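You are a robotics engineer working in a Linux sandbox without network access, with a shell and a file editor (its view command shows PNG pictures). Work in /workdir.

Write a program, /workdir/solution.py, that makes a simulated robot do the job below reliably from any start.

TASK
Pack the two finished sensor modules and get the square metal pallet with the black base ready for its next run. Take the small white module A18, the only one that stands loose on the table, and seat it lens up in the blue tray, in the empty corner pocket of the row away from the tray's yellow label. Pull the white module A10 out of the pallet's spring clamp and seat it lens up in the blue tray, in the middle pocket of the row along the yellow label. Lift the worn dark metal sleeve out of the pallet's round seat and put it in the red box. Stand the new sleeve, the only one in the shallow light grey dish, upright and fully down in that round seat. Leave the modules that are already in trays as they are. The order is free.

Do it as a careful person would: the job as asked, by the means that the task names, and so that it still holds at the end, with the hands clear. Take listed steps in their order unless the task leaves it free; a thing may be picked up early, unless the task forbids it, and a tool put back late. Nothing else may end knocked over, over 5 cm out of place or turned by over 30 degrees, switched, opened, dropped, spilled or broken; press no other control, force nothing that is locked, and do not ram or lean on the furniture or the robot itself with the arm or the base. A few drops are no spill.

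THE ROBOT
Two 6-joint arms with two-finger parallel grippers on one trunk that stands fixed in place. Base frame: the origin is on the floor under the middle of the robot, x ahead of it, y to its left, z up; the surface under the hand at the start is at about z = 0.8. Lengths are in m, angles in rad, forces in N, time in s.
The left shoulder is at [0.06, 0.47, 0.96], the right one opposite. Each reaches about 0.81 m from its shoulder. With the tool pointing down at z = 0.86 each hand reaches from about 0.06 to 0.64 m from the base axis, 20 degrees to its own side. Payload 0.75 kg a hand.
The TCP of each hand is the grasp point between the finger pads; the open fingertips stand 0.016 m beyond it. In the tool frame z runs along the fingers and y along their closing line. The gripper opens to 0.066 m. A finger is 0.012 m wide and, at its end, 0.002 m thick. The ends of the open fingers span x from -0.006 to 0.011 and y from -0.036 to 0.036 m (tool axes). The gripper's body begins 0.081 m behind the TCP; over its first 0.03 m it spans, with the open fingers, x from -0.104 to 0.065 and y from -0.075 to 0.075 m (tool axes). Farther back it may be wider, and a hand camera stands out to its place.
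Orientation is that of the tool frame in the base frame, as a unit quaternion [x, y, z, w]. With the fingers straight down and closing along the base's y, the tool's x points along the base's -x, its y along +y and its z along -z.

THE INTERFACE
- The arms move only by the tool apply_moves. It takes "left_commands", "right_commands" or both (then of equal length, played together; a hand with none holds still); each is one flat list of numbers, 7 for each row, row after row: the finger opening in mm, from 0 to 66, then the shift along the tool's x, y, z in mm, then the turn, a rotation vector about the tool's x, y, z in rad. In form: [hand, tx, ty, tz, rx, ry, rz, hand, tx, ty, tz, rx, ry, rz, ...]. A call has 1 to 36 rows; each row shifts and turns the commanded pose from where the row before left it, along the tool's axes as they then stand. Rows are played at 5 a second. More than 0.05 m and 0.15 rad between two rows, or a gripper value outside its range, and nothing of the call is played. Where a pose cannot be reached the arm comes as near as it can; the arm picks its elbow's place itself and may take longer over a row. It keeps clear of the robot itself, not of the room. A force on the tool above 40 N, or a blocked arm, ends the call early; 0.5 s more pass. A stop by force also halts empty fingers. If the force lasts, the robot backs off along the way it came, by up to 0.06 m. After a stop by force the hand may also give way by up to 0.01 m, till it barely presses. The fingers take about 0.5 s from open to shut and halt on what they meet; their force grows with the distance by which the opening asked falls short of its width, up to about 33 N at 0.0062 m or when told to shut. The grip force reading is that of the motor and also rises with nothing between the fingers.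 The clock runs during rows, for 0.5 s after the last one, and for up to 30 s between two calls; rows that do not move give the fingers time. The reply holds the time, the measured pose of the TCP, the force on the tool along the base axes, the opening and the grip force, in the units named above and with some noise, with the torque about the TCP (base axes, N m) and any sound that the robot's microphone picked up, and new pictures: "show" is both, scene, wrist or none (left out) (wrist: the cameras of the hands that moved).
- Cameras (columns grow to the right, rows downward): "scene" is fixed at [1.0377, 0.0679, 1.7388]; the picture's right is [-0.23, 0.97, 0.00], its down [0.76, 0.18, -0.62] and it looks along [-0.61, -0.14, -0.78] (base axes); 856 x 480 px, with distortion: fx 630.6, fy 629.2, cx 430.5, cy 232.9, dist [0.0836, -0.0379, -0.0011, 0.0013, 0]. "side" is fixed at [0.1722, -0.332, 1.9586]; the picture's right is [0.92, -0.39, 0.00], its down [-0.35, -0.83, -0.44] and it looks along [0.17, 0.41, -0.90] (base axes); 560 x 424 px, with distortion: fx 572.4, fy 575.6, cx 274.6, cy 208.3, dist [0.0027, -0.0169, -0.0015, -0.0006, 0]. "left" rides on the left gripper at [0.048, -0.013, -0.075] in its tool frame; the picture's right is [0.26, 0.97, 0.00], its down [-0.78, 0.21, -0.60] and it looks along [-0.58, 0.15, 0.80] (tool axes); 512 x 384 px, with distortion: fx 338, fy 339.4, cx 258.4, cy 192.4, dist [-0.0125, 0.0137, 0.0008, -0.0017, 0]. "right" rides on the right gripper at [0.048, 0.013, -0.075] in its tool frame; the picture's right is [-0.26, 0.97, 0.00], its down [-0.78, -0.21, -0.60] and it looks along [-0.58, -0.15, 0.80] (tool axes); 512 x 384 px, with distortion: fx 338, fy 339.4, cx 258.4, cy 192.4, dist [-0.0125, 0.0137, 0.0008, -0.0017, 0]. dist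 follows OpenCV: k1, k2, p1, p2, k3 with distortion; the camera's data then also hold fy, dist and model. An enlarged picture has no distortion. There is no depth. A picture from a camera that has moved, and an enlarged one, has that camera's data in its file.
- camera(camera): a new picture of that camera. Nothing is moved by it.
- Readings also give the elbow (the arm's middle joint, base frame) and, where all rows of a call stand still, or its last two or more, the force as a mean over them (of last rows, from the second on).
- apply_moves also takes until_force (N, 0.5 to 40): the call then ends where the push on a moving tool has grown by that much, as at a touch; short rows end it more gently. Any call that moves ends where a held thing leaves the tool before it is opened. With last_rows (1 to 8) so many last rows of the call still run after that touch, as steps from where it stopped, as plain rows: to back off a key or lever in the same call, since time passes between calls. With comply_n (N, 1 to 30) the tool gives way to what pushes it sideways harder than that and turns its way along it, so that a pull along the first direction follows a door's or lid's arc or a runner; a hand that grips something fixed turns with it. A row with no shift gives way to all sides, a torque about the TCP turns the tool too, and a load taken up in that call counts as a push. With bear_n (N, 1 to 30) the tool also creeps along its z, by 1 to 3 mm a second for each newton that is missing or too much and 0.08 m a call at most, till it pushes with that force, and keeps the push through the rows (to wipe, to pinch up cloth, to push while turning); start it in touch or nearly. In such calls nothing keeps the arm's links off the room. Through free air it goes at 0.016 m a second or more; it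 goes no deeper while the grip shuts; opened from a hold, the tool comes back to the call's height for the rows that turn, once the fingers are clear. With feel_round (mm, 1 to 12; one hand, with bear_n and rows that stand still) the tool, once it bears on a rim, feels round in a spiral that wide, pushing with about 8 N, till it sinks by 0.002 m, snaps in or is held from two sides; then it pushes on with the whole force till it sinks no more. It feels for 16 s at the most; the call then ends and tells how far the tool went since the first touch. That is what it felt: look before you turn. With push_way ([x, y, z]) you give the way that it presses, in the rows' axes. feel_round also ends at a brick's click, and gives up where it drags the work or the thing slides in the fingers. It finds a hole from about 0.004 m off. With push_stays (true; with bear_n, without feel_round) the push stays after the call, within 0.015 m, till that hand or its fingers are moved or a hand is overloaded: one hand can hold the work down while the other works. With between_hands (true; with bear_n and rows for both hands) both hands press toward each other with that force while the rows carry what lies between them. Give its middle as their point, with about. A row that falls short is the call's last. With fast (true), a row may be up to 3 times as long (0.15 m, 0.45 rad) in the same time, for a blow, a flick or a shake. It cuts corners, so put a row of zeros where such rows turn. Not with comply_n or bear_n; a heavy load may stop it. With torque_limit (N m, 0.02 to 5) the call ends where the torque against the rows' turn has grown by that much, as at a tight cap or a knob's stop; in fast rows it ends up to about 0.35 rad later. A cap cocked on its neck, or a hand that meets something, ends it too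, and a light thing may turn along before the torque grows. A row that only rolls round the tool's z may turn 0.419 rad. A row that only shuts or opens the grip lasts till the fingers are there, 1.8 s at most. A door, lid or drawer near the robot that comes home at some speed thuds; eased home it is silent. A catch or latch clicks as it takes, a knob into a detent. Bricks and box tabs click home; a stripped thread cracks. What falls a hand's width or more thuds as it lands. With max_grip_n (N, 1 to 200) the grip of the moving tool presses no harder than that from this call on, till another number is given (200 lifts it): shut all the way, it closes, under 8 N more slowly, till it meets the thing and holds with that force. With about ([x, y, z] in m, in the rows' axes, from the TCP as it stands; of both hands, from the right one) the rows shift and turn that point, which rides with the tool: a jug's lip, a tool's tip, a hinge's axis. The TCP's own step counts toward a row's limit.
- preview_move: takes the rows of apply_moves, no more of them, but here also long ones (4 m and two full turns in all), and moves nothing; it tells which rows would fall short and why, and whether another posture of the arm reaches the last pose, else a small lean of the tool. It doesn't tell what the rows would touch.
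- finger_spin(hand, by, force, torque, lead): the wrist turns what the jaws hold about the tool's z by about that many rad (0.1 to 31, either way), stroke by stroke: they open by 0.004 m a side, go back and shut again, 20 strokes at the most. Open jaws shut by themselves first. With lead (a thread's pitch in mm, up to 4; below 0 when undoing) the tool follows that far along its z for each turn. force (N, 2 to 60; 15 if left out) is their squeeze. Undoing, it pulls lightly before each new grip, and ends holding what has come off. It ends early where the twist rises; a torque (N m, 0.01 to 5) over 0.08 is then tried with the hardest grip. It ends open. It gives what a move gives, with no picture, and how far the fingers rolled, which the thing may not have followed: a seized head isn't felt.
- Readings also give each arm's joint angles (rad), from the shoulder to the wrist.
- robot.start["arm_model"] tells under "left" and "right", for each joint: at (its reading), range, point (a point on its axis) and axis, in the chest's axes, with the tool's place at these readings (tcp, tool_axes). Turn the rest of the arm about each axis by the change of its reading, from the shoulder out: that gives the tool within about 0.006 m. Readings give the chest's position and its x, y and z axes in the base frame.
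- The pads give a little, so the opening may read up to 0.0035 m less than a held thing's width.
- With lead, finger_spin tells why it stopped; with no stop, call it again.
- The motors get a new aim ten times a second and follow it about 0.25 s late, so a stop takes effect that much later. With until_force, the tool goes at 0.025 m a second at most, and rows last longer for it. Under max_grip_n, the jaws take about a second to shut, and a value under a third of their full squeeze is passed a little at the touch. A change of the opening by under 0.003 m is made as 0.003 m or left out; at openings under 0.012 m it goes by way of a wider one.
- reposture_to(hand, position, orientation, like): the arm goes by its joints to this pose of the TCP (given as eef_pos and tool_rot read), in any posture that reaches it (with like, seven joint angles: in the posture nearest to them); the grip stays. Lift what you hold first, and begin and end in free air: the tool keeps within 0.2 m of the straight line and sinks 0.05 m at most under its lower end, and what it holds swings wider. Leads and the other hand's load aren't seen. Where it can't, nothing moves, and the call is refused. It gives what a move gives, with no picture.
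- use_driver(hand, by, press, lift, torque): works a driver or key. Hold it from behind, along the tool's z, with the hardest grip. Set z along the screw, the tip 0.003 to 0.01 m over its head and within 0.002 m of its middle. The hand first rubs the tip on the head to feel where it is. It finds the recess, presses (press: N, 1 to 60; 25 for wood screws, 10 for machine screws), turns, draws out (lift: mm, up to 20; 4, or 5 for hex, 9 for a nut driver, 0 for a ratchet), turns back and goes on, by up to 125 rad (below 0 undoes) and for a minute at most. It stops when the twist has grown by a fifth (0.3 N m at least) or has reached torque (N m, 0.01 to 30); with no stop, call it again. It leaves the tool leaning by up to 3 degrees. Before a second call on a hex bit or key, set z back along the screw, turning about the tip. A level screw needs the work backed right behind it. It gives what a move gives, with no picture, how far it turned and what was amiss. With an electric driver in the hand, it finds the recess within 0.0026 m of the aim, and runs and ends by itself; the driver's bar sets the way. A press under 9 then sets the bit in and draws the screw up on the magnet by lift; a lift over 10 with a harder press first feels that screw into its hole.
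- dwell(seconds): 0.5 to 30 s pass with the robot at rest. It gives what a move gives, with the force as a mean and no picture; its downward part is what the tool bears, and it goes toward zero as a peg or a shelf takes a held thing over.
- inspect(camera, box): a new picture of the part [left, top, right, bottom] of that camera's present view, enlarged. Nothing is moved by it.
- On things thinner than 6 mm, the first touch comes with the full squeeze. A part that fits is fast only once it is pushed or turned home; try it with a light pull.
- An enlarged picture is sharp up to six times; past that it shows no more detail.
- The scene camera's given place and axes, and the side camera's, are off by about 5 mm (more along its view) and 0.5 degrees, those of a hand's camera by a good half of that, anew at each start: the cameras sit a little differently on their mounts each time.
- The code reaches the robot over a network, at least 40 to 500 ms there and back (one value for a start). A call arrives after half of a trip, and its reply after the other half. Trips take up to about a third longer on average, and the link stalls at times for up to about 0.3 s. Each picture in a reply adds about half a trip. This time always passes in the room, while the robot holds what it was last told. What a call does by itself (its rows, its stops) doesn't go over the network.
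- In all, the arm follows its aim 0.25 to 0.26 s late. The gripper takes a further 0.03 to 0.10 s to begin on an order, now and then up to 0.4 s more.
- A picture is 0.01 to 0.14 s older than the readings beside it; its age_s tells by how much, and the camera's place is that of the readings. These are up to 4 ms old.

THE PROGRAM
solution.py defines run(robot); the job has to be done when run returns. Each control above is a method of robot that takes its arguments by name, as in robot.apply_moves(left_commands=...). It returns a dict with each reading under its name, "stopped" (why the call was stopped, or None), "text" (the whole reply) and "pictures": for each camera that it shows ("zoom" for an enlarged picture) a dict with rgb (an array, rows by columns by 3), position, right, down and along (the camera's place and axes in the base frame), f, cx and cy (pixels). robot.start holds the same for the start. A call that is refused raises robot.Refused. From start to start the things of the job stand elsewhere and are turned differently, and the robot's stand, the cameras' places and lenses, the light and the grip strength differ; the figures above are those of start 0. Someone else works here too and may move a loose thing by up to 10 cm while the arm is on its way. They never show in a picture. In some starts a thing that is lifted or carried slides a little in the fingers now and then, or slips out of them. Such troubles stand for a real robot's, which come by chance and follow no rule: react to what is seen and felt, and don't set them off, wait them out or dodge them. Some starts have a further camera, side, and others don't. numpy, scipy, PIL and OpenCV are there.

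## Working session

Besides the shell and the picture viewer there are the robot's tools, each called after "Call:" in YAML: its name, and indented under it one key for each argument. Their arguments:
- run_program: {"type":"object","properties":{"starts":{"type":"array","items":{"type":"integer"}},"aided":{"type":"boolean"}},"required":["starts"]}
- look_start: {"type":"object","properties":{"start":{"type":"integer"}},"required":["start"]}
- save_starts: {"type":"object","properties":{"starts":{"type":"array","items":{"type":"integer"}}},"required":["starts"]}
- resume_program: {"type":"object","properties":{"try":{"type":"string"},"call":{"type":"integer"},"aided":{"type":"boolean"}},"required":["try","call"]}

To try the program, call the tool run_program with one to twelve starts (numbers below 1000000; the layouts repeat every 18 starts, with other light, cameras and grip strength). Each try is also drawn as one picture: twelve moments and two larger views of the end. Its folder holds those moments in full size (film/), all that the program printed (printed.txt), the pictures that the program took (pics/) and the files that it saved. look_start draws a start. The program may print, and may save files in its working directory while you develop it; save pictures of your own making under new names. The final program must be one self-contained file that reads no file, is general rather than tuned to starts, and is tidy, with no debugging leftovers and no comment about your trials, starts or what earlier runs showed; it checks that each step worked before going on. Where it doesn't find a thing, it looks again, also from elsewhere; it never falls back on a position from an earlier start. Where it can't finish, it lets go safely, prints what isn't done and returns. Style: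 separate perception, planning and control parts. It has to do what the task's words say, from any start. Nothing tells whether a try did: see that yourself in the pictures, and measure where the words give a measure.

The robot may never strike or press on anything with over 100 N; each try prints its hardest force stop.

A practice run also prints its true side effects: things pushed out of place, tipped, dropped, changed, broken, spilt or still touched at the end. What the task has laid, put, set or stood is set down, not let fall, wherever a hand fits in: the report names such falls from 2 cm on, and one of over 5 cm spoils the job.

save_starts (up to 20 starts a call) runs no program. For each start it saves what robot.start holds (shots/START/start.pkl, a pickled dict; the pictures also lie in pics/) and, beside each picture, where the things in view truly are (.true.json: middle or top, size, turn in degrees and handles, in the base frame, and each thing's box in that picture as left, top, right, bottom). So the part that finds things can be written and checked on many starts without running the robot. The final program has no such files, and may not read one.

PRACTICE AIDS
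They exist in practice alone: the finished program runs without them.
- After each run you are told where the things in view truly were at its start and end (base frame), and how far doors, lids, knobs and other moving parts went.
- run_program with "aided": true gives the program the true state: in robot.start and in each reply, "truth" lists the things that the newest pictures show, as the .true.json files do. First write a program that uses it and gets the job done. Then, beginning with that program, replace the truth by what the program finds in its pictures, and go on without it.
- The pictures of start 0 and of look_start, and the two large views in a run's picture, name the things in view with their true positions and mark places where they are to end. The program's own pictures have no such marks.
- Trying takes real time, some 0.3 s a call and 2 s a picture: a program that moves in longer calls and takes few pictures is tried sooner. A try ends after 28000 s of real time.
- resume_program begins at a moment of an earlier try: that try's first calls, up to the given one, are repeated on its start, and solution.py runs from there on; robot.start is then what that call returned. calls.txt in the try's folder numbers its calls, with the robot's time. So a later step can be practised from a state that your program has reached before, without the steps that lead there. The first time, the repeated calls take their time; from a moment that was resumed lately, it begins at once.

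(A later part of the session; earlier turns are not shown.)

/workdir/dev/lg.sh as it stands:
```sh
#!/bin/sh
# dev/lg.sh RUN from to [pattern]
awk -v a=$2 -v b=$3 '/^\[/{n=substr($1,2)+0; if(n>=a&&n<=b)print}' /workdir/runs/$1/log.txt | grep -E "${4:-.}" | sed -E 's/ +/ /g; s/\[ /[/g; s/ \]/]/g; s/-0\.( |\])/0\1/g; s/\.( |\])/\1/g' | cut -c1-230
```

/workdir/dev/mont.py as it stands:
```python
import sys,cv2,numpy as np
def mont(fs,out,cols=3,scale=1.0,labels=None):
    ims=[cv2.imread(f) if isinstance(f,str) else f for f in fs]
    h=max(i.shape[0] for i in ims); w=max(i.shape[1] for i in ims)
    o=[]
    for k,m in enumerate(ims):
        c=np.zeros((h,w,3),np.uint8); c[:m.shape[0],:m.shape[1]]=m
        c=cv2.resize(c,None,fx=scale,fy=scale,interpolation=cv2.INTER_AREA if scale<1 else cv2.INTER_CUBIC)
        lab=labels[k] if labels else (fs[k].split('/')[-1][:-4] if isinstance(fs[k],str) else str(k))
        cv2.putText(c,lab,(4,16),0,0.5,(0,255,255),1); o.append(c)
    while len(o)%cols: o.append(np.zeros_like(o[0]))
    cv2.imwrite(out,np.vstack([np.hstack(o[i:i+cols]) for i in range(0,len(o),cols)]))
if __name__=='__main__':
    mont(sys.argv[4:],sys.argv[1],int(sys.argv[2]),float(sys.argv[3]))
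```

```bash
cd /workdir; dev/lg.sh 026_start107 44 60 "move|bend|PLAN|STEER|PRINT|TRUTH|obs ri (A10|A18)|HOLD"
```

```text
[44] move r t=190 rows 10 open 47.0 F [0.3 1.6 1.8]
[44] bend 0.62 dq [1 10 -10 2 3 -1] miss [-1.2 4 0.1 0 -2.5 0.9] mm [-0.6 0.3 2.4]
[44] obs ri A10 sc 0.52 n 154 sh 1.00 sd 0.6 chi 0 inn [0 0 -0.1 -0.1 0 0] 
[45] move r t=194 rows 7 open 47.0 F [-14.1 -23.4 -2.8]
[45] bend 0.62 dq [-1 5 -1 1 -1 0] miss [1.7 4.1 1.5 -1.4 0.5 2.4] mm [1 0.2 2.9]
[45] obs ri A10 sc 0.52 n 154 sh 1.00 sd 0.6 chi 0 inn [0 0 0 0 0 0] 
[46] move r t=197 rows 7 open 47.0 F [-3 -4.7 0.2]
[46] bend 0.62 dq [2 5 0 0 2 2] miss [1.5 -0.4 -6.5 -1.4 1.4 -3.1] mm [-0.1 -1.5 -2.4]
[46] obs ri A10 sc 0.59 n 154 sh 1.00 sd 0.6 chi 0 inn [0 0.1 0.1 0 0 -0.1] 
[47] move r t=201 rows 12 open 47.0 F [-4.7 -7.2 0.2]
[47] bend 0.62 dq [1 0 -7 -1 2 -2] miss [-0.4 -1.9 2.1 -1.1 0.7 -0.9] mm [-0.2 0.6 -0.5]
[47] obs ri A10 sc 0.54 n 154 sh 1.00 sd 0.6 chi 0 inn [-0.1 -0.1 0.1 0 0 0.1] 
[47] STEER 7 miss [0.1 0.3 -0.7]
[48] move r t=203 rows 2 open 32.8 F [-7.6 -14.9 0.1]
[48] obs ri A10 sc 0.52 n 141 sh 0.91 sd 1.2 chi 0 inn [-0.4 0.2 0 0 -0.1 0] 
[48] HOLD A10 n 127 mid [2.7 -0.3 12.7] axis [19.6 -0.3 -53.8]
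[49] move r t=207 rows 12 open 12.1 F [6.9 10.7 -1.5]
[49] bend 0.53 dq [0 -17 -85 8 97 -32] miss [-0.5 -5.9 -10.1 0.5 7.6 -6] mm [-0.6 -0.5 -6.7]
[49] PLAN A10 right w 12 tilt 20 r 0.0 to tray [425.1 -176.3 804.7] yaw -90
[50] move r t=215 rows 24 open 12.0 F [9 9 -2.4]
[50] bend 1.57 dq [-260 -498 1034 -52 -592 -80] miss [-2.1 -7 4.3 2.8 2.7 -9.5] mm [0.5 1.6 -1.8]
[51] move r t=219 rows 9 open 12.0 F [2.3 4 3.6]
[51] bend 1.60 dq [-6 34 32 -14 -66 38] miss [-0.8 2.1 6.3 4.1 0.3 -2.3] mm [2 1.9 3]
[52] move r t=223 rows 7 open 12.0 F [4.9 3.4 2.2]
[52] bend 1.60 dq [-1 2 5 3 1 0] miss [-1.2 1.9 4.8 3.3 0.9 -3.1] mm [1.5 1.8 2.4]
[53] move r t=227 rows 7 open 12.0 F [1.7 1.7 2.6]
[53] bend 1.60 dq [-1 2 4 2 2 -3] miss [-0.2 2.4 1.3 -2 4.2 7.3] mm [0.6 1.5 1.5]
[53] STEER 3 miss [0.7 1.6 1.7]
[54] move r t=230 rows 8 open 12.0 F [1.7 3 13.9]
[54] bend 1.61 dq [0 22 7 -14 -19 23] miss [-1.3 20.8 2.8 6.4 1.8 -0.8] mm [3 3 10.8]
[55] move r t=234 rows 8 open 12.0 F [-3.9 -3.7 12.1]
[55] bend 1.60 dq [-2 25 -3 4 2 1] miss [-1.7 22.1 1.4 6.6 2 -3.3] mm [2.6 2.9 11.1]
[56] move r t=238 rows 8 open 12.0 F [0.5 2.7 18.1]
[56] bend 1.60 dq [-2 24 -2 7 4 -3] miss [-2 23.1 -1.8 8.8 5.7 -3.3] mm [2.3 2.7 10.9]
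[56] PRINT the right hand is held back
[57] move r t=243 rows 11 open 12.0 F [-1.6 -1.7 -3.7]
[57] bend 1.56 dq [0 -74 -38 46 103 -62] miss [0.7 1.5 -20.7 0.7 9 -4.3] mm [-3.7 -3.8 -5.3]
[57] PLAN A10 right w 12 tilt 20 r 0.0 to tray [426 -175.7 804.4] yaw 89
[58] move r t=252 rows 36 open 12.0 F [-17.8 -12.4 -0.2]
[59] move r t=255 rows 13 open 12.0 F [7.3 4.9 -0.1]
[59] bend 0.92 dq [-204 401 -660 551 787 2684] miss [0 -16.3 -9.1 -3.1 2.8 -1.6] mm [-3.3 -1.5 -9.9]
[60] move r t=260 rows 8 open 11.9 F [4.2 1.4 7.1]
[60] bend 0.92 dq [-3 27 -10 8 -33 -26] miss [1.7 4.2 -2.7 -4.7 -7.2 -3.8] mm [-1.3 -0.8 2]
```

```bash
cd /workdir; dev/lg.sh 026_start107 110 162 "held|PLAN|STEER|PRINT|TRUTH|HOLD|LETGO|PUT"
```

```text
[114] STEER 1 miss [0.9 0.3 1.1]
[115] STEER 1 miss [0 0.3 -0.4]
[118] STEER 3 miss [-0.3 0.3 -0.9]
[119] HOLD new n 42 mid [1.6 -0.1 17.8] axis [32.9 0 -46.9]
[120] held new still 0.53 slid 0.53 [0 0 0.1 0 0 0] true [173 41 0] tilt 0
[120] PLAN new left w 14 tilt 35 r 0.0 to pallet [463.5 35.1 847.3] yaw -61
[121] held new still 0.46 slid 0.58 [0.4 -0.3 -1 0 0.6 0] SLID true [-3 0 47] tilt 3
[122] held new still 0.65 slid 0.65 [0 0 0.1 -0.1 0.1 0] true [0 1 25] tilt 3
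[123] held new still 0.65 slid 0.66 [0 0 0.2 -0.2 0.1 0] true [0 0 29] tilt 3
[123] STEER 2 miss [-0.4 0.2 1]
[124] held new still 0.71 slid 0.72 [0.1 -0.1 0.2 -0.4 -0.2 0] true [-1 1 18] tilt 3
[125] held new still 0.68 slid 0.70 [0.1 -0.1 0.3 -0.4 -0.2 0] true [-1 -1 20] tilt 3
[126] held new still 0.72 slid 0.73 [0.1 -0.1 0.2 -0.4 -0.2 0] true [0 0 18] tilt 2
[126] STEER 3 miss [-0.1 0.7 -0.3]
[127] held new still 0.76 slid 0.76 [0 0 0.1 -0.1 0 0] true [1 -1 15] tilt 2
[128] held new still 0.75 slid 0.75 [0 0 0 0 0 0] true [1 -1 15] tilt 2
[129] held new still 0.65 slid 0.66 [0 0 0.2 -0.1 0.1 0] true [1 -1 26] tilt 3
[129] STEER 1 miss [1.1 -0.3 -1.4]
[130] held new still 0.70 slid 0.71 [0.1 -0.1 0.2 -0.3 -0.1 0] true [0 1 19] tilt 3
[131] held new still 0.72 slid 0.73 [0.1 -0.1 0.2 -0.4 -0.2 0] true [1 0 18] tilt 3
[131] STEER 2 miss [0.4 0.2 -0.1]
[132] held new still 0.75 slid 0.75 [0 0 0.2 -0.2 -0.1 0] true [1 0 15] tilt 2
[133] held new still 0.75 slid 0.76 [0 0 0.1 0.2 0.2 0] true [1 0 15] tilt 4
[134] held new still 0.68 slid 0.68 [0 0 0.2 -0.1 0.1 0] true [0 1 29] tilt 5
[134] STEER 1 miss [-0.5 0.5 1.4]
[135] held new still 0.73 slid 0.73 [0 0 0.1 0 0.1 0] true [1 2 18] tilt 5
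[136] held new still 0.72 slid 0.72 [0 0 0.1 0 0.1 0] true [-1 1 19] tilt 5
[136] STEER 2 miss [-0.2 -0.1 0.6]
[137] held new still 0.74 slid 0.74 [0 0 0 0.3 0.3 0] true [0 -1 15] tilt 5
[138] held new still 0.75 slid 0.75 [-0.1 0 0 0.3 0.2 0] true [0 -1 15] tilt 4
[139] held new still 0.68 slid 0.68 [0 0 0.2 -0.1 0.1 0] true [0 0 27] tilt 4
[139] STEER 1 miss [-0.1 0.5 -1.1]
[140] held new still 0.70 slid 0.71 [0 0 0.3 -0.2 0 0] true [0 2 20] tilt 4
[141] held new still 0.74 slid 0.74 [0 0 0.2 -0.1 0 0] true [2 1 16] tilt 4
[142] held new still 0.73 slid 0.73 [0 0 0.2 -0.1 0 0] true [0 1 18] tilt 4
[142] STEER 3 miss [-0.3 -0.4 -0.2]
[143] held new still 0.75 slid 0.75 [0 0 0.1 0 0.1 0] true [1 0 15] tilt 4
[144] held new still 0.76 slid 0.76 [0 0 0.1 0.1 0.2 0] true [1 0 15] tilt 4
[144] PRINT new does not go down into its place
[145] PLAN new left w 13 tilt 36 r 0.0 to pallet [464.2 35.4 847.1] yaw 44
[147] held new still 0.45 slid 0.54 [0 0.1 -0.3 -0.3 0 0] SLID true [1 0 51] tilt 4
[148] held new still 0.57 slid 0.58 [0 0 0.1 -0.1 0 0] true [1 -2 25] tilt 4
[148] STEER 1 miss [0.6 -1 -1.1]
[149] held new still 0.60 slid 0.60 [0.1 -0.1 -0.1 -0.2 -0.2 0] true [1 -1 17] tilt 4
[150] held new still 0.61 slid 0.61 [0.1 -0.1 0 -0.2 -0.2 0] true [0 -1 17] tilt 4
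[151] held new still 0.60 slid 0.60 [0.1 -0.1 0 -0.2 -0.2 0] true [0 -1 17] tilt 4
[151] STEER 3 miss [0.3 -0.1 0.1]
[152] held new still 0.62 slid 0.61 [0 0 -0.1 -0.1 -0.1 0] true [0 -1 12] tilt 4
[153] held new still 0.61 slid 0.61 [0 0 -0.2 0 -0.1 0] true [0 -1 12] tilt 4
[154] LETGO new settled 0.57 askew 0.56 [-0.8 1.1 -1.9 0.8 -0.1 0] [-0.2 0.8 -1.2 -0.6 -1.7 -0.1] true [-1 -1 11] tilt 0
[155] PUT new [-0.6 0.1 0 0.7 0 0] true [-1 -1 11] tilt 0 play [-0.2 -17.4 -5.1 -1.5 -1.4 -0.7 0.8 18.9 5.6 2 1.6 2.4 -46.9 21.2] err [-0.7 0.5 -0.9 1.3 0 -2.5] [-1.9 -3.2 -2]
```

```bash
cd /workdir; dev/lg.sh 026_start107 126 133 "move|bend|held"; dev/lg.sh 026_start107 142 144 "move|bend|held"; cat dev/pic.py; python3 dev/pic.py 026_start107 2 1 53 56 128 144
```

```text
[126] move l t=514 rows 7 open 13.3 F [-2.7 2.7 0.4]
[126] bend 0.95 dq [2 7 -8 -1 5 -3] miss [-0.7 0.8 -2.5 -0.9 0.9 0.1] mm [0 0.7 -0.5]
[126] held new still 0.72 slid 0.73 [0.1 -0.1 0.2 -0.4 -0.2 0] true [0 0 18] tilt 2
[127] move l t=518 rows 9 open 13.3 F [-4.5 5.4 2.1]
[127] bend 0.95 dq [0 11 5 -9 -12 13] miss [-1.1 5.2 2.6 4.8 -2.9 0.4] mm [0.6 -0.6 4.3]
[127] held new still 0.76 slid 0.76 [0 0 0.1 -0.1 0 0] true [1 -1 15] tilt 2
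[128] move l t=521 rows 9 open 13.3 F [-3.6 4.1 5.2]
[128] bend 0.96 dq [-1 7 7 2 -8 5] miss [-2 10 -0.8 8.5 -1.2 -4.2] mm [0.7 -0.6 6.4]
[128] held new still 0.75 slid 0.75 [0 0 0 0 0 0] true [1 -1 15] tilt 2
[129] move l t=524 rows 8 open 13.3 F [11.7 -8.5 -2]
[129] bend 0.94 dq [-2 -15 -19 20 32 -33] miss [0.2 -3.8 3.8 -1.2 3.3 -0.3] mm [1.2 -0.5 -1]
[129] held new still 0.65 slid 0.66 [0 0 0.2 -0.1 0.1 0] true [1 -1 26] tilt 3
[130] move l t=527 rows 7 open 13.3 F [-15.5 9.9 -1.2]
[130] bend 0.95 dq [1 8 14 -9 -13 15] miss [-1.2 3 -3.3 -1.2 -2.8 -3.9] mm [-0.5 1.2 0.5]
[130] held new still 0.70 slid 0.71 [0.1 -0.1 0.2 -0.3 -0.1 0] true [0 1 19] tilt 3
[131] move l t=530 rows 7 open 13.3 F [6.6 -4.1 0.4]
[131] bend 0.95 dq [0 2 0 -5 -5 -2] miss [-0.8 -0.5 0.7 -0.3 0.3 -4.1] mm [0.5 0.3 -0.1]
[131] held new still 0.72 slid 0.73 [0.1 -0.1 0.2 -0.4 -0.2 0] true [1 0 18] tilt 3
[132] move l t=533 rows 9 open 13.3 F [-14 9.6 1]
[132] bend 0.96 dq [0 8 10 -8 -15 9] miss [-1.5 6.8 -0.3 4.3 -1.9 4.2] mm [0.5 -0.1 4.2]
[132] held new still 0.75 slid 0.75 [0 0 0.2 -0.2 -0.1 0] true [1 0 15] tilt 2
[133] move l t=536 rows 9 open 13.3 F [-6 5 4.8]
[133] bend 0.97 dq [-1 9 5 1 -7 9] miss [-1.2 8.7 1.3 7.6 -2.3 4.3] mm [0.6 -1 6.2]
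[133] held new still 0.75 slid 0.76 [0 0 0.1 0.2 0.2 0] true [1 0 15] tilt 4
[142] move l t=565 rows 11 open 13.3 F [1.5 -2 1.4]
[142] bend 0.96 dq [-1 -4 0 0 5 -1] miss [1 0.3 -1.6 0.8 1.7 -0.8] mm [-0.5 -0.4 -0.2]
[142] held new still 0.73 slid 0.73 [0 0 0.2 -0.1 0 0] true [0 1 18] tilt 4
[143] move l t=568 rows 9 open 13.3 F [-9.4 5.7 1.2]
[143] bend 0.97 dq [1 9 7 -6 -13 12] miss [-0.1 5.2 2.8 5.7 -1.5 -1.9] mm [0.5 -1.3 4.5]
[143] held new still 0.75 slid 0.75 [0 0 0.1 0 0.1 0] true [1 0 15] tilt 4
[144] move l t=572 rows 9 open 13.3 F [4.9 -2.5 6.2]
[144] bend 0.97 dq [0 8 5 3 -6 2] miss [0.2 8 3.4 5.3 -4 -1.2] mm [0.2 -1.4 6.2]
[144] held new still 0.76 slid 0.76 [0 0 0.1 0.1 0.2 0] true [1 0 15] tilt 4
# python3 dev/pic.py RUN cols scale calls...  -> v/a.png (raw pictures of those calls)
import sys,pickle,cv2
sys.path.insert(0,'/workdir/dev')
from mont import mont
R=pickle.load(open(f'/workdir/runs/{sys.argv[1]}/rec.pkl','rb')); ims=[];names=[]
for n in sys.argv[4:]:
    for k,c in R[int(n)][2]['pictures'].items(): ims.append(cv2.imdecode(c['rgb'],1)[...,::-1].copy()); names.append(f'{n} {k}')
mont(ims,'/workdir/v/a.png',int(sys.argv[2]),float(sys.argv[3]),names)
```

```bash
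cd /workdir; cat src/p6_planning.py
```

```text
# ======================================================================== planning

class Trouble(Exception):
    """A step did not come out as it should."""


class Impasse(Trouble):
    """Trying again would not help."""


class Lost(Trouble):
    """A thing has to be looked for anew."""

    def __init__(self, name, why="is not where it was"):
        super().__init__(f"{name} {why}")
        self.name = name


class Place:
    """Where a thing is to stand: a pose on a host, or on the table, with a rim of some height round it."""

    def __init__(self, host, stance, rim=0.0, leeway=5 * MM):
        self.host, self.stance, self.rim, self.leeway = host, stance, rim, leeway

    def pose(self, world):
        return world[self.host] @ self.stance if self.host else self.stance

    def holds(self, world, name):
        """Whether a thing stands here, upright and fully down."""
        T = inverse(self.pose(world)) @ world[name]
        return np.linalg.norm(T[:2, 3]) < self.leeway + 1.5 * MM and abs(T[2, 3]) < 2 * MM and lean(T) < 4 * DEG

    def turned(self, angle):
        return Place(self.host, self.stance @ standing(0, 0, angle, 0), self.rim, self.leeway)


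class Tub(Place):
    """A place where a thing may lie in any way."""

    def __init__(self, host):
        super().__init__(host, pose(FLOORS[host] * EZ), leeway=12 * MM)

    def holds(self, world, name):
        return world.hosts[name] == self.host


class Aim:
    """Where to aim within a rim, given the offsets at which a thing did not go in."""

    def __init__(self, leeway, sight):
        line = np.linspace(-4 * MM, 4 * MM, 21)
        self.leeway, self.errors = leeway, np.array(list(itertools.product(line, line)))
        along = self.errors @ unit(sight[:2])
        self.odds = np.exp(-0.5 * (((self.errors ** 2).sum(axis=1) - 0.7 * along ** 2) / (0.7 * MM) ** 2))

    def _fits(self, offsets):
        excess = np.linalg.norm(offsets[..., None, :] + self.errors, axis=-1) - self.leeway
        return 1 / (1 + np.exp(excess / (0.2 * MM)))

    def best(self):
        return np.append(self.errors[(self._fits(self.errors) @ self.odds).argmax()], 0)

    def failed(self, offset):
        self.odds *= 1.02 - self._fits(offset[:2])


class Grasp:
    """An arm, the pose of its tool in a thing's frame, and the thing's width between the fingers.

    Its `roughness` is a cost, for fingers that do not lie flat on the sides of a module's body.
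    """

    def __init__(self, side, T, width, roughness=0.0):
        self.side, self.pose, self.width, self.roughness = side, T, width, roughness

    def turned(self, angle):
        return Grasp(self.side, standing(0, 0, angle, 0) @ self.pose, self.width, self.roughness)


def grasps_from(ways, overreach=0):
    """Grasps by either arm at every tilt, for ways given as turn, lowest point (mm), width (mm) and roughness.

    A tilted pad reaches past that point by the overreach, so that a thin round part cannot squirt out.
    """
    grasps = []
    for side, (turn, lowest, width, roughness), tilt in itertools.product(SIDES, ways, np.arange(-60, 61, 5) * DEG):
        R = rot(turn * EZ) @ rot(tilt * EY) @ POINTING_DOWN
        tip = (lowest + overreach * R[:, 2] * (1, 1, 0) + 5 * abs(math.sin(tilt)) * EZ) * MM
        grasps.append(Grasp(side, pose(tip - R @ TIP, R), width * MM, roughness))
    return grasps


def module_grasps():
    """A module is taken by its body, whose sides the fingers may meet askew, or by its lens tube."""
    body, tube = [], []
    for flip in (0, math.pi):
        for turn, width, most in ((flip, 22, 36), (flip + math.pi / 2, 34, 12)):
            body += [(turn + askew, (0, 0, 5.2), width / math.cos(askew) + 10 * abs(askew), abs(askew) / (8 * DEG))
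                     for askew in np.arange(-most, most + 1, 12) * DEG]
        tube += [(FLEX + flip + askew * DEG, (LENS, 0, 19), 9.6, 4 + abs(askew) / 12) for askew in (-12, 0, 12)]
    return grasps_from(body) + grasps_from(tube, overreach=5)


MODULE_GRASPS, SLEEVE_GRASPS = module_grasps(), grasps_from([(0, (0, 0, 10), 14.6, 0)])
# A pinch on the lens tube from any side may catch the flex cable, and so is not fit to carry a module high.
PINCHES = [pinch for overreach, roughness in ((5, 1), (1, 5)) for pinch in grasps_from(
    [(FLEX + turn, (LENS, 0, 19.5), 14.6, roughness + 3 * math.sin(turn) ** 2) for turn in np.arange(0, 360, 10) * DEG],
    overreach)]


def backed(T, distance):
    return T @ pose(-distance * EZ)


def surface_points(solids, spacing):
    points = []
    for solid in solids:
        for corners in solid.corners[ConvexHull(solid.corners).simplices]:
            n = math.ceil(1.5 * np.linalg.norm(corners - np.roll(corners, 1, axis=0), axis=1).max() / spacing)
            points.append(np.array([(i, j, n - i - j) for i in range(n + 1) for j in range(n + 1 - i)]) @ corners / n)
    points = np.vstack(points)
    spaced = points[np.unique(np.round(points / spacing), axis=0, return_index=True)[1]]
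    return np.vstack([spaced] + [solid.corners for solid in solids])


FINGER_POINTS = np.vstack([surface_points(finger_solids(0)[:1], 4 * MM), surface_points(finger_solids(0)[1:2], 9 * MM)])
PALM_POINTS = {side: surface_points(palm_solids(side), 14 * MM) for side in SIDES}


class Room:
    """Tells how freely one arm stands among the things."""

    def __init__(self, world, side, opening, solids, but=None, caution=1.0, stroke=0.0):
        self.world, self.side, self.solids = world, side, [PLATFORM] + solids
        self.bounds = np.array([(solid.corners.min(axis=0), solid.corners.max(axis=0)) for solid in self.solids])
        tip = FINGER_POINTS[FINGER_POINTS[:, 2] > TIP[2] - 5 * MM]
        finger = np.vstack([FINGER_POINTS, tip - stroke / 4 * EY]) + opening / 2 * EY
        self.points = np.vstack([finger, finger * (1, -1, 1), PALM_POINTS[side]])
        hand = world.hands[side]
        if hand.held and hand.held != but:
            self.points = np.vstack([self.points, apply(hand.hold, world.kinds[hand.held].corners)])
        self.depths = np.maximum(TIP[2] - self.points[:, 2], 0)
        self.margins = np.r_[0.4 * MM + caution * 0.05 * self.depths, np.full(8, 0.06)]
        self.at_tips = np.r_[self.depths < 12 * MM, np.zeros(8, bool)]

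    def slack(self, q):
        """Spare room at the fingertips and at the rest of the arm, and the room above unknown things."""
        _, fore, tool = self.world.frames(self.side, q)
        points = np.vstack([apply(tool, self.points), apply(fore, np.linspace(0, FOREARM, 8)[:, None] * EZ)])
        heights = points[:, 2] - TABLE
        distances = heights.copy()
        near = ((self.bounds[:, 0] < points.max(axis=0) + 0.1) & (self.bounds[:, 1] > points.min(axis=0) - 0.1)).all(axis=1)
        for index in np.flatnonzero(near):
            close = points[:, 2] - self.margins < self.bounds[index, 1, 2] + 0.04
            distances[close] = np.minimum(distances[close], self.solids[index].distance(points[close]))
        distances -= self.margins
        unknown = self.world.clutter.at(self.world.clutter.heights, points)
        return (distances[self.at_tips].min(), distances[~self.at_tips].min(),
                np.where(unknown > 0, heights - unknown, 1).min())

    def hides(self, eye, point):
        return any(solid.hides(eye, point[None], 0)[0] for solid in self.solids)

    def crowding(self, q, wanted):
        """From 0, with the wanted room all round, to 1 where the arm is about to touch something."""
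        tips, rest, above = self.slack(q)
        return max(0, 1 - min(tips, rest) / wanted, min(0.7, 0.6 - above / 0.025))


def in_reach(q):
    return within_limits(q, 0.08) & (q[..., 2] > STRAIGHT_ELBOW + 0.36)


def strain(q):
    """What it costs to stand with the elbow nearly straight or the wrist far turned."""
    stretch = np.maximum(0.8 + STRAIGHT_ELBOW - q[..., 2], 0)
    twisted, rolled = np.abs(q[..., 3]), np.abs(q[..., 5])
    return ((stretch / 0.18) ** 2 + 0.5 * np.maximum(twisted - 0.5, 0)
            + 0.02 * rolled ** 2 + (np.maximum(rolled - 2.6, 0) / 0.2) ** 2)


def between(corners, step):
    """Joint angles along straight stretches between the corners, at most `step` apart."""
    return np.vstack([corners[0]] + [np.linspace(a, b, math.ceil(np.abs(b - a).max() / step + 1e-9) + 1)[1:]
                                     for a, b in zip(corners, corners[1:])])


class Planner:
    """Chooses grasps, places to put a thing down on the way, viewpoints and routes."""

    BACK, LIFT, SPREAD, DETOUR = 0.05, 0.035, 13 * MM, 6.0

    def __init__(self, world):
        self.world = world
        self.random = np.random.default_rng(0)
        self.failures, self.intent = {side: [] for side in SIDES}, None

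    def intend(self, side, T):
        self.intent = side, T

    def failed(self):
        """Notes that the work at the intended tool pose went wrong, so that others are preferred from now on."""
        if self.intent:
            self.failures[self.intent[0]].append(self.intent[1])
        self.intent = None

    def _awkwardness(self, side, T):
        """What it costs to work at tool poses of any array shape, leaving the things aside."""
        q = self.world.joints_for(side, np.stack([T, backed(T, self.BACK), shifted(T, self.LIFT * EZ)]))
        tilt = np.arccos(np.clip(-T[..., 2, 2], -1, 1))
        sight = unit(TIP - self.world.hands[side].mount[:3, 3])
        grazing = np.arccos(np.clip(-T[..., 2, :3] @ sight, -1, 1))
        cost = ((tilt / (28 * DEG)) ** 2 + (np.maximum(grazing - 45 * DEG, 0) / (25 * DEG)) ** 2 + strain(q).max(axis=0)
                + 0.02 * (q[0, ..., 5] - self.world.hands[side].joints[5]) ** 2)
        for failure in self.failures[side]:
            D = inverse(failure) @ T
            cost += 2.5 * (np.linalg.norm(D[..., :3, 3], axis=-1) < 0.03) * (np.trace(D, axis1=-2, axis2=-1) > 3.8)
        return np.where(in_reach(q).all(axis=0) & (tilt < 63 * DEG) & (np.abs(T[..., 2, 1]) < 0.48), cost, np.inf)

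    def _tightness(self, room, place, grasp):
        """What it costs to work with a grasp at a place, for the things that stand round it or hide it."""
        T = place @ grasp.pose
        poses = np.stack([T, backed(T, 0.4 * self.BACK), backed(T, self.BACK), shifted(T, self.LIFT * EZ)])
        least = np.full(3, np.inf)
        for q in self.world.joints_for(room.side, poses):
            least = np.minimum(least, room.slack(q))
            if least[1] < 0 or least[0] < -1.5 * MM:
                return np.inf
        tips, rest, above = least
        eye = apply(T, self.world.hands[room.side].mount[:3, 3])
        return (max(-tips, 0) / MM + 3 * max(1 - rest / (9 * MM), 0) ** 2 + min(max(0.005 - above, 0) / 0.005, 5)
                + 8 * room.hides(eye, apply(place, 0.01 * EZ)))

    def _rooms(self, name, caution):
        """Gives, for a grasp of a thing, the room that its arm has with the fingers open."""
        rooms = functools.cache(lambda side, width: Room(
            self.world, side, width + self.SPREAD, self.world.hulls(name), name, caution, self.SPREAD))
        return lambda grasp: rooms(grasp.side, grasp.width)

    def _easiest(self, T, grasps, rooms, most):
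        """For each arm, the easiest of the grasps that can take a thing at T."""
        found = []
        for side in SIDES:
            own = [grasp for grasp in grasps if grasp.side == side]
            costs = self._awkwardness(side, T @ np.array([grasp.pose for grasp in own])) + [g.roughness for g in own]
            easiest = (own[index] for index in np.argsort(costs)[:np.isfinite(costs).sum()])
            found += itertools.islice((grasp for grasp in easiest if self._tightness(rooms(grasp), T, grasp) < 8), most)
        return found

    def _free_spots(self, name, turns):
        """Places on the bare table, well away from the things but no nearer to its edges than they are."""
        world, clutter = self.world, self.world.clutter
        corners = {other: apply(world[other], world.kinds[other].corners) for other in world.lying_about()}
        feet = np.vstack([points[points[:, 2] < TABLE + 0.01, :2] for points in corners.values()])
        ground = ConvexHull(np.vstack([feet, feet * (0, 1) + (feet[:, 0].min() + 0.02, 0)]))
        free = cv2.erode(np.uint8(clutter.bare), np.ones((7, 7))).astype(bool)[::3, ::3]
        spots = np.c_[clutter.places[::3, ::3][free], np.full(free.sum(), TABLE + 2 * MM)]
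        spots = spots[(spots[:, :2] @ ground.equations[:, :2].T + ground.equations[:, 2]).max(axis=1) < 0]
        for other in set(corners) - {name}:
            for solid in world.kinds[other].hull:
                spots = spots[solid.moved(world[other]).distance(spots) > 0.04]
        places = [Place(None, standing(x, y)) for x, y, _ in thinned(spots, 36)] + [Place("pallet", PALLET_TOP)]
        return [place.turned(turn) for place in places for turn in turns]

    def refuge(self, side):
        """The easiest free place for what a hand holds."""
        world, hand = self.world, self.world.hands[side]
        grasp = Grasp(side, inverse(hand.hold), hand.opening)
        room = self._rooms(hand.held, 1.0)(grasp)
        places = self._free_spots(hand.held, np.arange(0, 360, 15) * DEG)
        poses = np.array([place.pose(world) for place in places])
        costs = self._awkwardness(side, poses @ grasp.pose)
        for index in np.argsort(costs)[:np.isfinite(costs).sum()]:
            if self._tightness(room, poses[index], grasp) < 8:
                return places[index]
        return Place(*world.rests[hand.held])

    def _cheapest(self, costs, known, tightness):
        """The first two legs of the cheapest way from place 0 to place 1, straight or with one stop; or None.

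        A leg is a grasp, a place and a turn. Costs that are not `known` get their tightness added as needed.
        """
        while True:
            best = costs.min(axis=2)
            there, onward = best[:, :1] + best, best + best[:, 1:2] + self.DETOUR
            onward[:, 1] = 0
            totals = there.min(axis=0) + onward.min(axis=0)
            stop = 1 + totals[1:].argmin()
            if not np.isfinite(totals[stop]):
                return None
            first, second = there[:, stop].argmin(), onward[:, stop].argmin()
            legs = [(first, 0), (first, stop)] + [(second, stop), (second, 1)] * int(stop > 1)
            legs = [(g, p, costs[g, p].argmin()) for g, p in legs]
            if all(known[leg] for leg in legs):
                return legs[:2]
            for leg in legs:
                if not known[leg]:
                    costs[leg], known[leg] = costs[leg] + tightness(*leg), True

    def carriage(self, name, goal):
        """The next grasp for a thing, and where to put it with that: at the goal, or where it can be taken anew."""
        return self._carriage(name, goal, 1.0) or self._carriage(name, goal, 0.3)

    def _carriage(self, name, goal, caution):
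        world, kind, rooms = self.world, self.world.kinds[name], self._rooms(name, caution)
        grasps = [grasp for grasp in (MODULE_GRASPS if kind is MODULE else SLEEVE_GRASPS) if not grasp.roughness]
        holder = world.holder(name)
        if holder:
            grasps.insert(0, Grasp(holder.side, inverse(holder.hold), holder.opening))
        elif kind is MODULE and (caution < 1 or not world.hosts[name]):
            grasps += self._easiest(world[name], [grasp for grasp in MODULE_GRASPS if grasp.roughness], rooms, 25)
        places = [Place(None, world[name]), goal]
        places += self._free_spots(name, np.arange(0, 360, 30) * DEG if kind.period else [0])
        if kind.period:
            turns = np.array([(0, math.pi * (place is goal)) for place in places])
        else:
            turns = np.tile(np.arange(0, 360, 15) * DEG, (len(places), 1))
        poses = np.array([[place.turned(turn).pose(world) for turn in row] for place, row in zip(places, turns)])
        costs = np.full((len(grasps),) + turns.shape, np.inf)
        for grasp, row in zip(grasps, costs):
            row[:2] = self._awkwardness(grasp.side, poses[:2] @ grasp.pose) + grasp.roughness
            if np.isfinite(row).any() or holder and grasp is grasps[0]:
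                row[2:] = self._awkwardness(grasp.side, poses[2:] @ grasp.pose)
        costs[:, 1] *= 2.5 if goal.leeway < 3 * MM else 1
        known = np.zeros(costs.shape, bool)
        if holder:
            costs[1:, 0], costs[0, 0], known[0, 0] = np.inf, 0, True
        legs = self._cheapest(costs, known, lambda g, p, t: self._tightness(rooms(grasps[g]), poses[p, t], grasps[g]))
        if legs is None:
            return None
        taken, put = turns[legs[0][1:]], turns[legs[1][1:]]
        return grasps[legs[0][0]].turned(taken), places[legs[1][1]].turned(put - taken)

    def _free_shifts(self, name):
        """Short straight ways over the table along which a module touches nothing."""
        world = self.world
        start, solids = world[name][:3, 3] + 2 * MM * EZ, world.hulls(name)
        for length, angle in itertools.product((0.025, 0.05, 0.075, 0.1), np.arange(0, 360, 20) * DEG):
            shift = rot(angle * EZ) @ EX * length
            way = start + np.linspace(0, 1, 11)[:, None] * shift
            gaps = np.min([solid.distance(way) for solid in solids], axis=0)
            if (gaps.min() > min(0.028, gaps[0] - 0.5 * MM) and gaps[-1] > 0.03
                    and world.clutter.at(world.clutter.heights, way[5:]).max() < 0.005):
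                yield shift

    def haul(self, name):
        """A pinch for a module that no grasp reaches, and the tool's pose where it has come within reach; or None."""
        return self._haul(name, 1.0) or self._haul(name, 0.3)

    def _haul(self, name, caution):
        T, rooms = self.world[name], self._rooms(name, caution)
        pinches = self._easiest(T, PINCHES, rooms, 6)
        grasps, count = pinches + [grasp for grasp in MODULE_GRASPS if not grasp.roughness], len(pinches)
        poses = np.array([T, T] + [shifted(T, shift) @ standing(0, 0, turn, 0) for shift in self._free_shifts(name)
                                   for turn in np.arange(-40, 41, 20) * DEG])
        costs = np.array([self._awkwardness(g.side, poses @ g.pose) + g.roughness for g in grasps])[..., None]
        known = np.zeros(costs.shape, bool)
        costs[:count, 1], costs[count:, 0], costs[count:, 1], known[count:, 1] = np.inf, np.inf, 0, True

        def tightness(g, p, _):
            passed = [T @ twist(difference(T, poses[p]) * share) for share in ((0.5, 1) if g < count else (1,))]
            return max(self._tightness(rooms(grasps[g]), place, grasps[g]) for place in passed)

        legs = self._cheapest(costs, known, tightness)
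        return legs and (grasps[legs[0][0]], poses[legs[1][1]] @ grasps[legs[0][0]].pose)

    def room(self, side):
        world = self.world
        return Room(world, side, world.hands[side].opening, world.hulls() + world.arm_solids(SIDES[side == "left"]))

    def roomiest(self, side, poses, costs, wanted):
        """The joints for the cheapest of these tool poses, counting in how crowded they are."""
        room, best = self.room(side), (np.inf, None)
        joints = self.world.joints_for(side, np.array(poses))
        costs = costs + strain(joints)
        for index in np.argsort(costs):
            if costs[index] < best[0] and in_reach(joints[index]):
                crowding = room.crowding(joints[index], wanted)
                if crowding < 1 and costs[index] + 5 * crowding < best[0]:
                    best = costs[index] + 5 * crowding, joints[index]
        if best[1] is None:
            raise Trouble(f"no free place for the {side} hand")
        return best[1]

    def standoff(self, side, T):
        """Joints for a pose near T that leaves room for what is not yet known and keeps the work in view."""
        shifts = np.array(list(itertools.product(*[np.arange(-3, 4) * 0.012] * 2, (0, 0.012, 0.03))))
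        costs = np.linalg.norm(shifts, axis=1) / 0.02 + np.maximum(-shifts @ T[:3, 0], 0) / 0.008
        return self.roomiest(side, [shifted(T, shift) for shift in shifts], costs, 0.022)

    def viewpoint(self, side, point, distance):
        """Joints at which the hand's camera has a free view of a point."""
        hand = self.world.hands[side]
        sight = hand.mount[:3, :3] @ unit([0, -0.2, 1])
        outward = unit((point - SHOULDER[side]) * (1, 1, 0))
        room = self.room(side)
        poses, costs = [], []
        for yaw, tilt, scale in itertools.product(np.arange(12) * 30 * DEG, np.arange(4) * 15 * DEG, (1, 1.3, 1.7)):
            R = rot(tilt * np.cross(outward, EZ)) @ rot(yaw * EZ) @ POINTING_DOWN
            eye = point - scale * distance * R @ sight
            if not room.hides(eye, point + 0.03 * EZ):
                poses.append(pose(eye - R @ hand.mount[:3, 3], R))
                travel = np.abs(self.world.joints_for(side, poses[-1]) - hand.joints).max()
                costs.append((angle_between(R @ sight, -EZ) / (35 * DEG)) ** 2 + 3 * (scale - 1) + 0.3 * travel)
        if not poses:
            raise Trouble("no free view")
        return self.roomiest(side, poses, costs, 0.04)

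    def _detours(self, side, start, end):
        def aside(share, up, inward):
            T = self.world.tool(side, start + share * (end - start))
            toward = unit((SHOULDER[side] - T[:3, 3]) * (1, 1, 0))
            return np.clip(self.world.joints_for(side, shifted(T, up * EZ + inward * toward)), LOWEST + 0.1, HIGHEST - 0.1)

        yield [start, end]
        for up, inward in itertools.product((0.015, 0.035, 0.06, 0.1, 0.16), (0, 0.04, 0.1, 0.18)):
            for shares in ((0.5,), (0,), (1,), (0, 1), (0.2, 0.8)):
                yield [start] + [aside(share, up, inward) for share in shares] + [end]

    def _scatter(self, start, end):
        for _ in range(150):
            sway = self.random.normal(size=(2, 6)) * (0.3, 0.3, 0.4, 0.15, 0.3, 0.3) * self.random.uniform(0.2, 1)
            yield [start, *np.clip(np.array([start, end]) + sway, LOWEST + 0.1, HIGHEST - 0.1), end]

    def route(self, side, end):
        """Corners, as joint angles, of a short way to the end that keeps clear of everything."""
        room, start = self.room(side), self.world.hands[side].joints
        ends = [room.crowding(q, 0.025) for q in (start, end)]

        def length(corners):
            tips = self.world.tool(side, between(corners, 0.3))[:, :3, 3]
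            return np.linalg.norm(np.diff(tips, axis=0), axis=1).sum() + 0.02 * np.abs(np.diff(corners, axis=0)).sum()

        best = (np.inf, None)
        for candidates in (self._detours(side, start, end), self._scatter(start, end)):
            for cost, corners in sorted(((length(corners), corners) for corners in candidates), key=lambda pair: pair[0]):
                if cost >= best[0]:
                    break
                path = between(corners, 0.04)
                for q in path[self.random.permutation(len(path))]:
                    crowding = room.crowding(q, 0.025)
                    allowed = max(0.85, *(at - 2 * np.abs(q - near).max() + 0.05 for at, near in zip(ends, (start, end))))
                    cost += np.inf if crowding > allowed else 0.12 * crowding ** 2
                    if cost >= best[0]:
                        break
                else:
                    best = cost, corners
            if best[1] is not None:
                return best[1]
        raise Trouble(f"no free way for the {side} arm")
```

View /workdir/v/a.png

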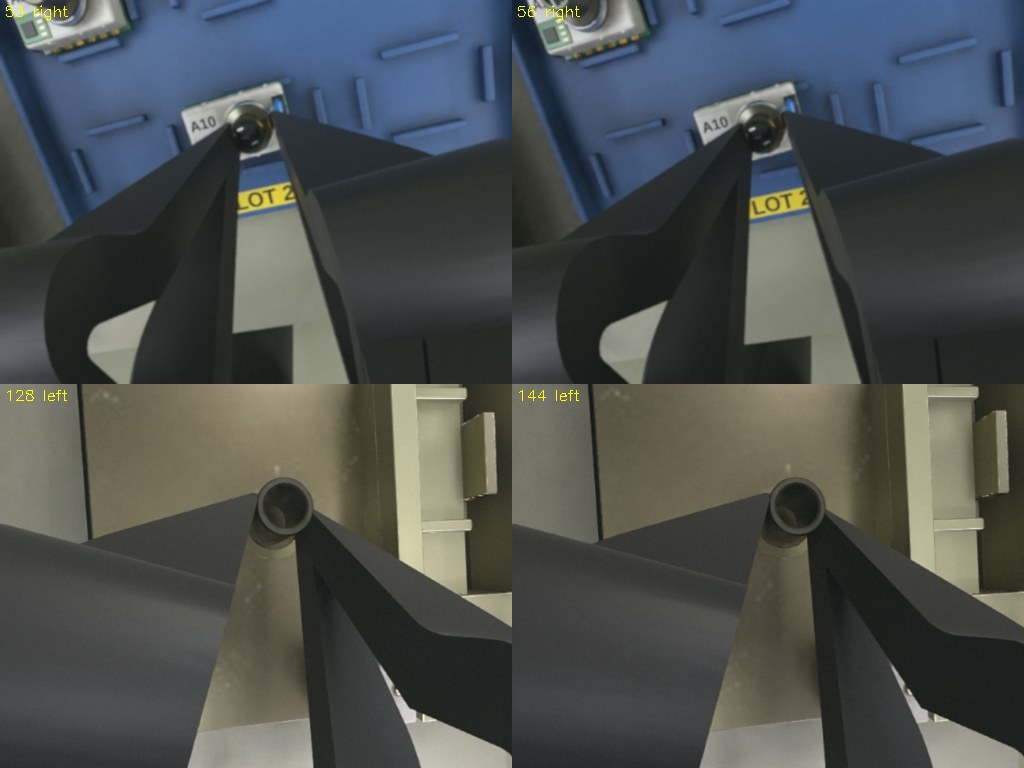

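```bash
cd /workdir; dev/lg.sh 026_start107 47 80 "held|PLAN|PRINT|TRUTH|HOLD|LETGO|PUT"; python3 dev/pic.py 026_start107 3 0.8 47 48 49 50 57 59
```

```text
[48] HOLD A10 n 127 mid [2.7 -0.3 12.7] axis [19.6 -0.3 -53.8]
[49] held A10 still -0.16 slid 0.12 [-0.5 4.6 0.8 4 -1.4 1.8] true [-12 201 81] tilt 1
[49] PLAN A10 right w 12 tilt 20 r 0.0 to tray [425.1 -176.3 804.7] yaw -90
[50] held A10 still -0.10 slid 0.03 [0.5 -0.6 6.4 0.8 0.3 0.1] true [2 8 38] tilt 3
[51] held A10 still -0.13 slid 0.03 [0 4.7 2.3 3.8 -1.3 -0.1] true [3 7 19] tilt 3
[52] held A10 still -0.11 slid 0.06 [-0.4 4.9 2.2 3.9 -1.3 0.7] true [3 7 18] tilt 4
[53] held A10 still -0.08 slid 0.06 [-1 5.8 1.2 7.2 -2 0.1] true [3 7 18] tilt 5
[54] held A10 still -0.11 slid 0.14 [-0.9 5.8 1 7.3 -2.7 0.9] true [3 8 18] tilt 7
[55] held A10 still -0.17 slid 0.11 [-1 5.5 -0.7 7.5 -2.1 0.2] true [4 9 18] tilt 7
[56] held A10 still -0.18 slid 0.12 [-0.9 5.4 -0.5 6.8 -3.1 -0.7] true [4 9 18] tilt 7
[56] PRINT the right hand is held back
[57] PLAN A10 right w 12 tilt 20 r 0.0 to tray [426 -175.7 804.4] yaw 89
[59] held A10 still -0.21 slid 0.14 [-0.9 5.7 0.2 6.5 -2.4 0] true [-8 -9 28] tilt 7
[60] held A10 still -0.15 slid 0.07 [-0.4 -1.1 6.1 -8.9 -0.3 0] true [-5 -6 18] tilt 7
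[61] held A10 still -0.07 slid 0.08 [-0.4 -0.2 5.9 -6.9 -0.1 0.1] true [-4 -6 18] tilt 7
[62] held A10 still -0.13 slid 0.08 [-0.2 2 2.8 -0.7 -2.1 -0.3] true [-2 -5 18] tilt 13
[63] held A10 still -0.13 slid 0.10 [-0.3 1.7 -1 -0.4 -3.2 0.4] true [-2 -4 17] tilt 13
[64] held A10 still -0.16 slid 0.11 [-0.6 2.3 -1.9 0.6 -3 0.6] true [-1 -4 17] tilt 14
[64] PRINT the right hand is held back
[65] PLAN A10 right w 12 tilt 20 r 0.0 to None [545 -305 800] yaw -120
[67] held A10 still -0.07 slid 0.02 [-0.5 -0.3 -0.1 -5.2 -2.3 -0.3] true [125 -128 35] tilt 15
[68] held A10 still -0.10 slid 0.11 [-0.7 3.9 -3.4 5.5 -0.6 0.1] true [126 -128 9] tilt 2
[70] held A10 still -0.14 slid 0.11 [-0.7 3.6 -2.8 4.5 -0.2 0] true [127 -127 9] tilt 1
[71] LETGO A10 settled 0.21 askew 0.41 [-1 2.9 -0.2 -0.6 -0.4 2.3] [-2.5 2.2 -7.7 1.3 -1.2 6.4] true [127 -128 9] tilt 0
[72] PUT A10 [-1.8 3.4 -8.9 0.1 -2 7] true [127 -128 9] tilt 0 play [-0.2 1.5 -1.9 -0.7 -5.4 0.6 2 34.2 6.1 3.3 5.8 4.1 -49.4 13.4] err [0.2 0.1 0.7 -0.9 -0.1 3.5] [-4.6 -5.7 -5.8]
[72] PLAN A10 right w 10 tilt -5 r 4.0 to None [545 -305 800] yaw 150
```

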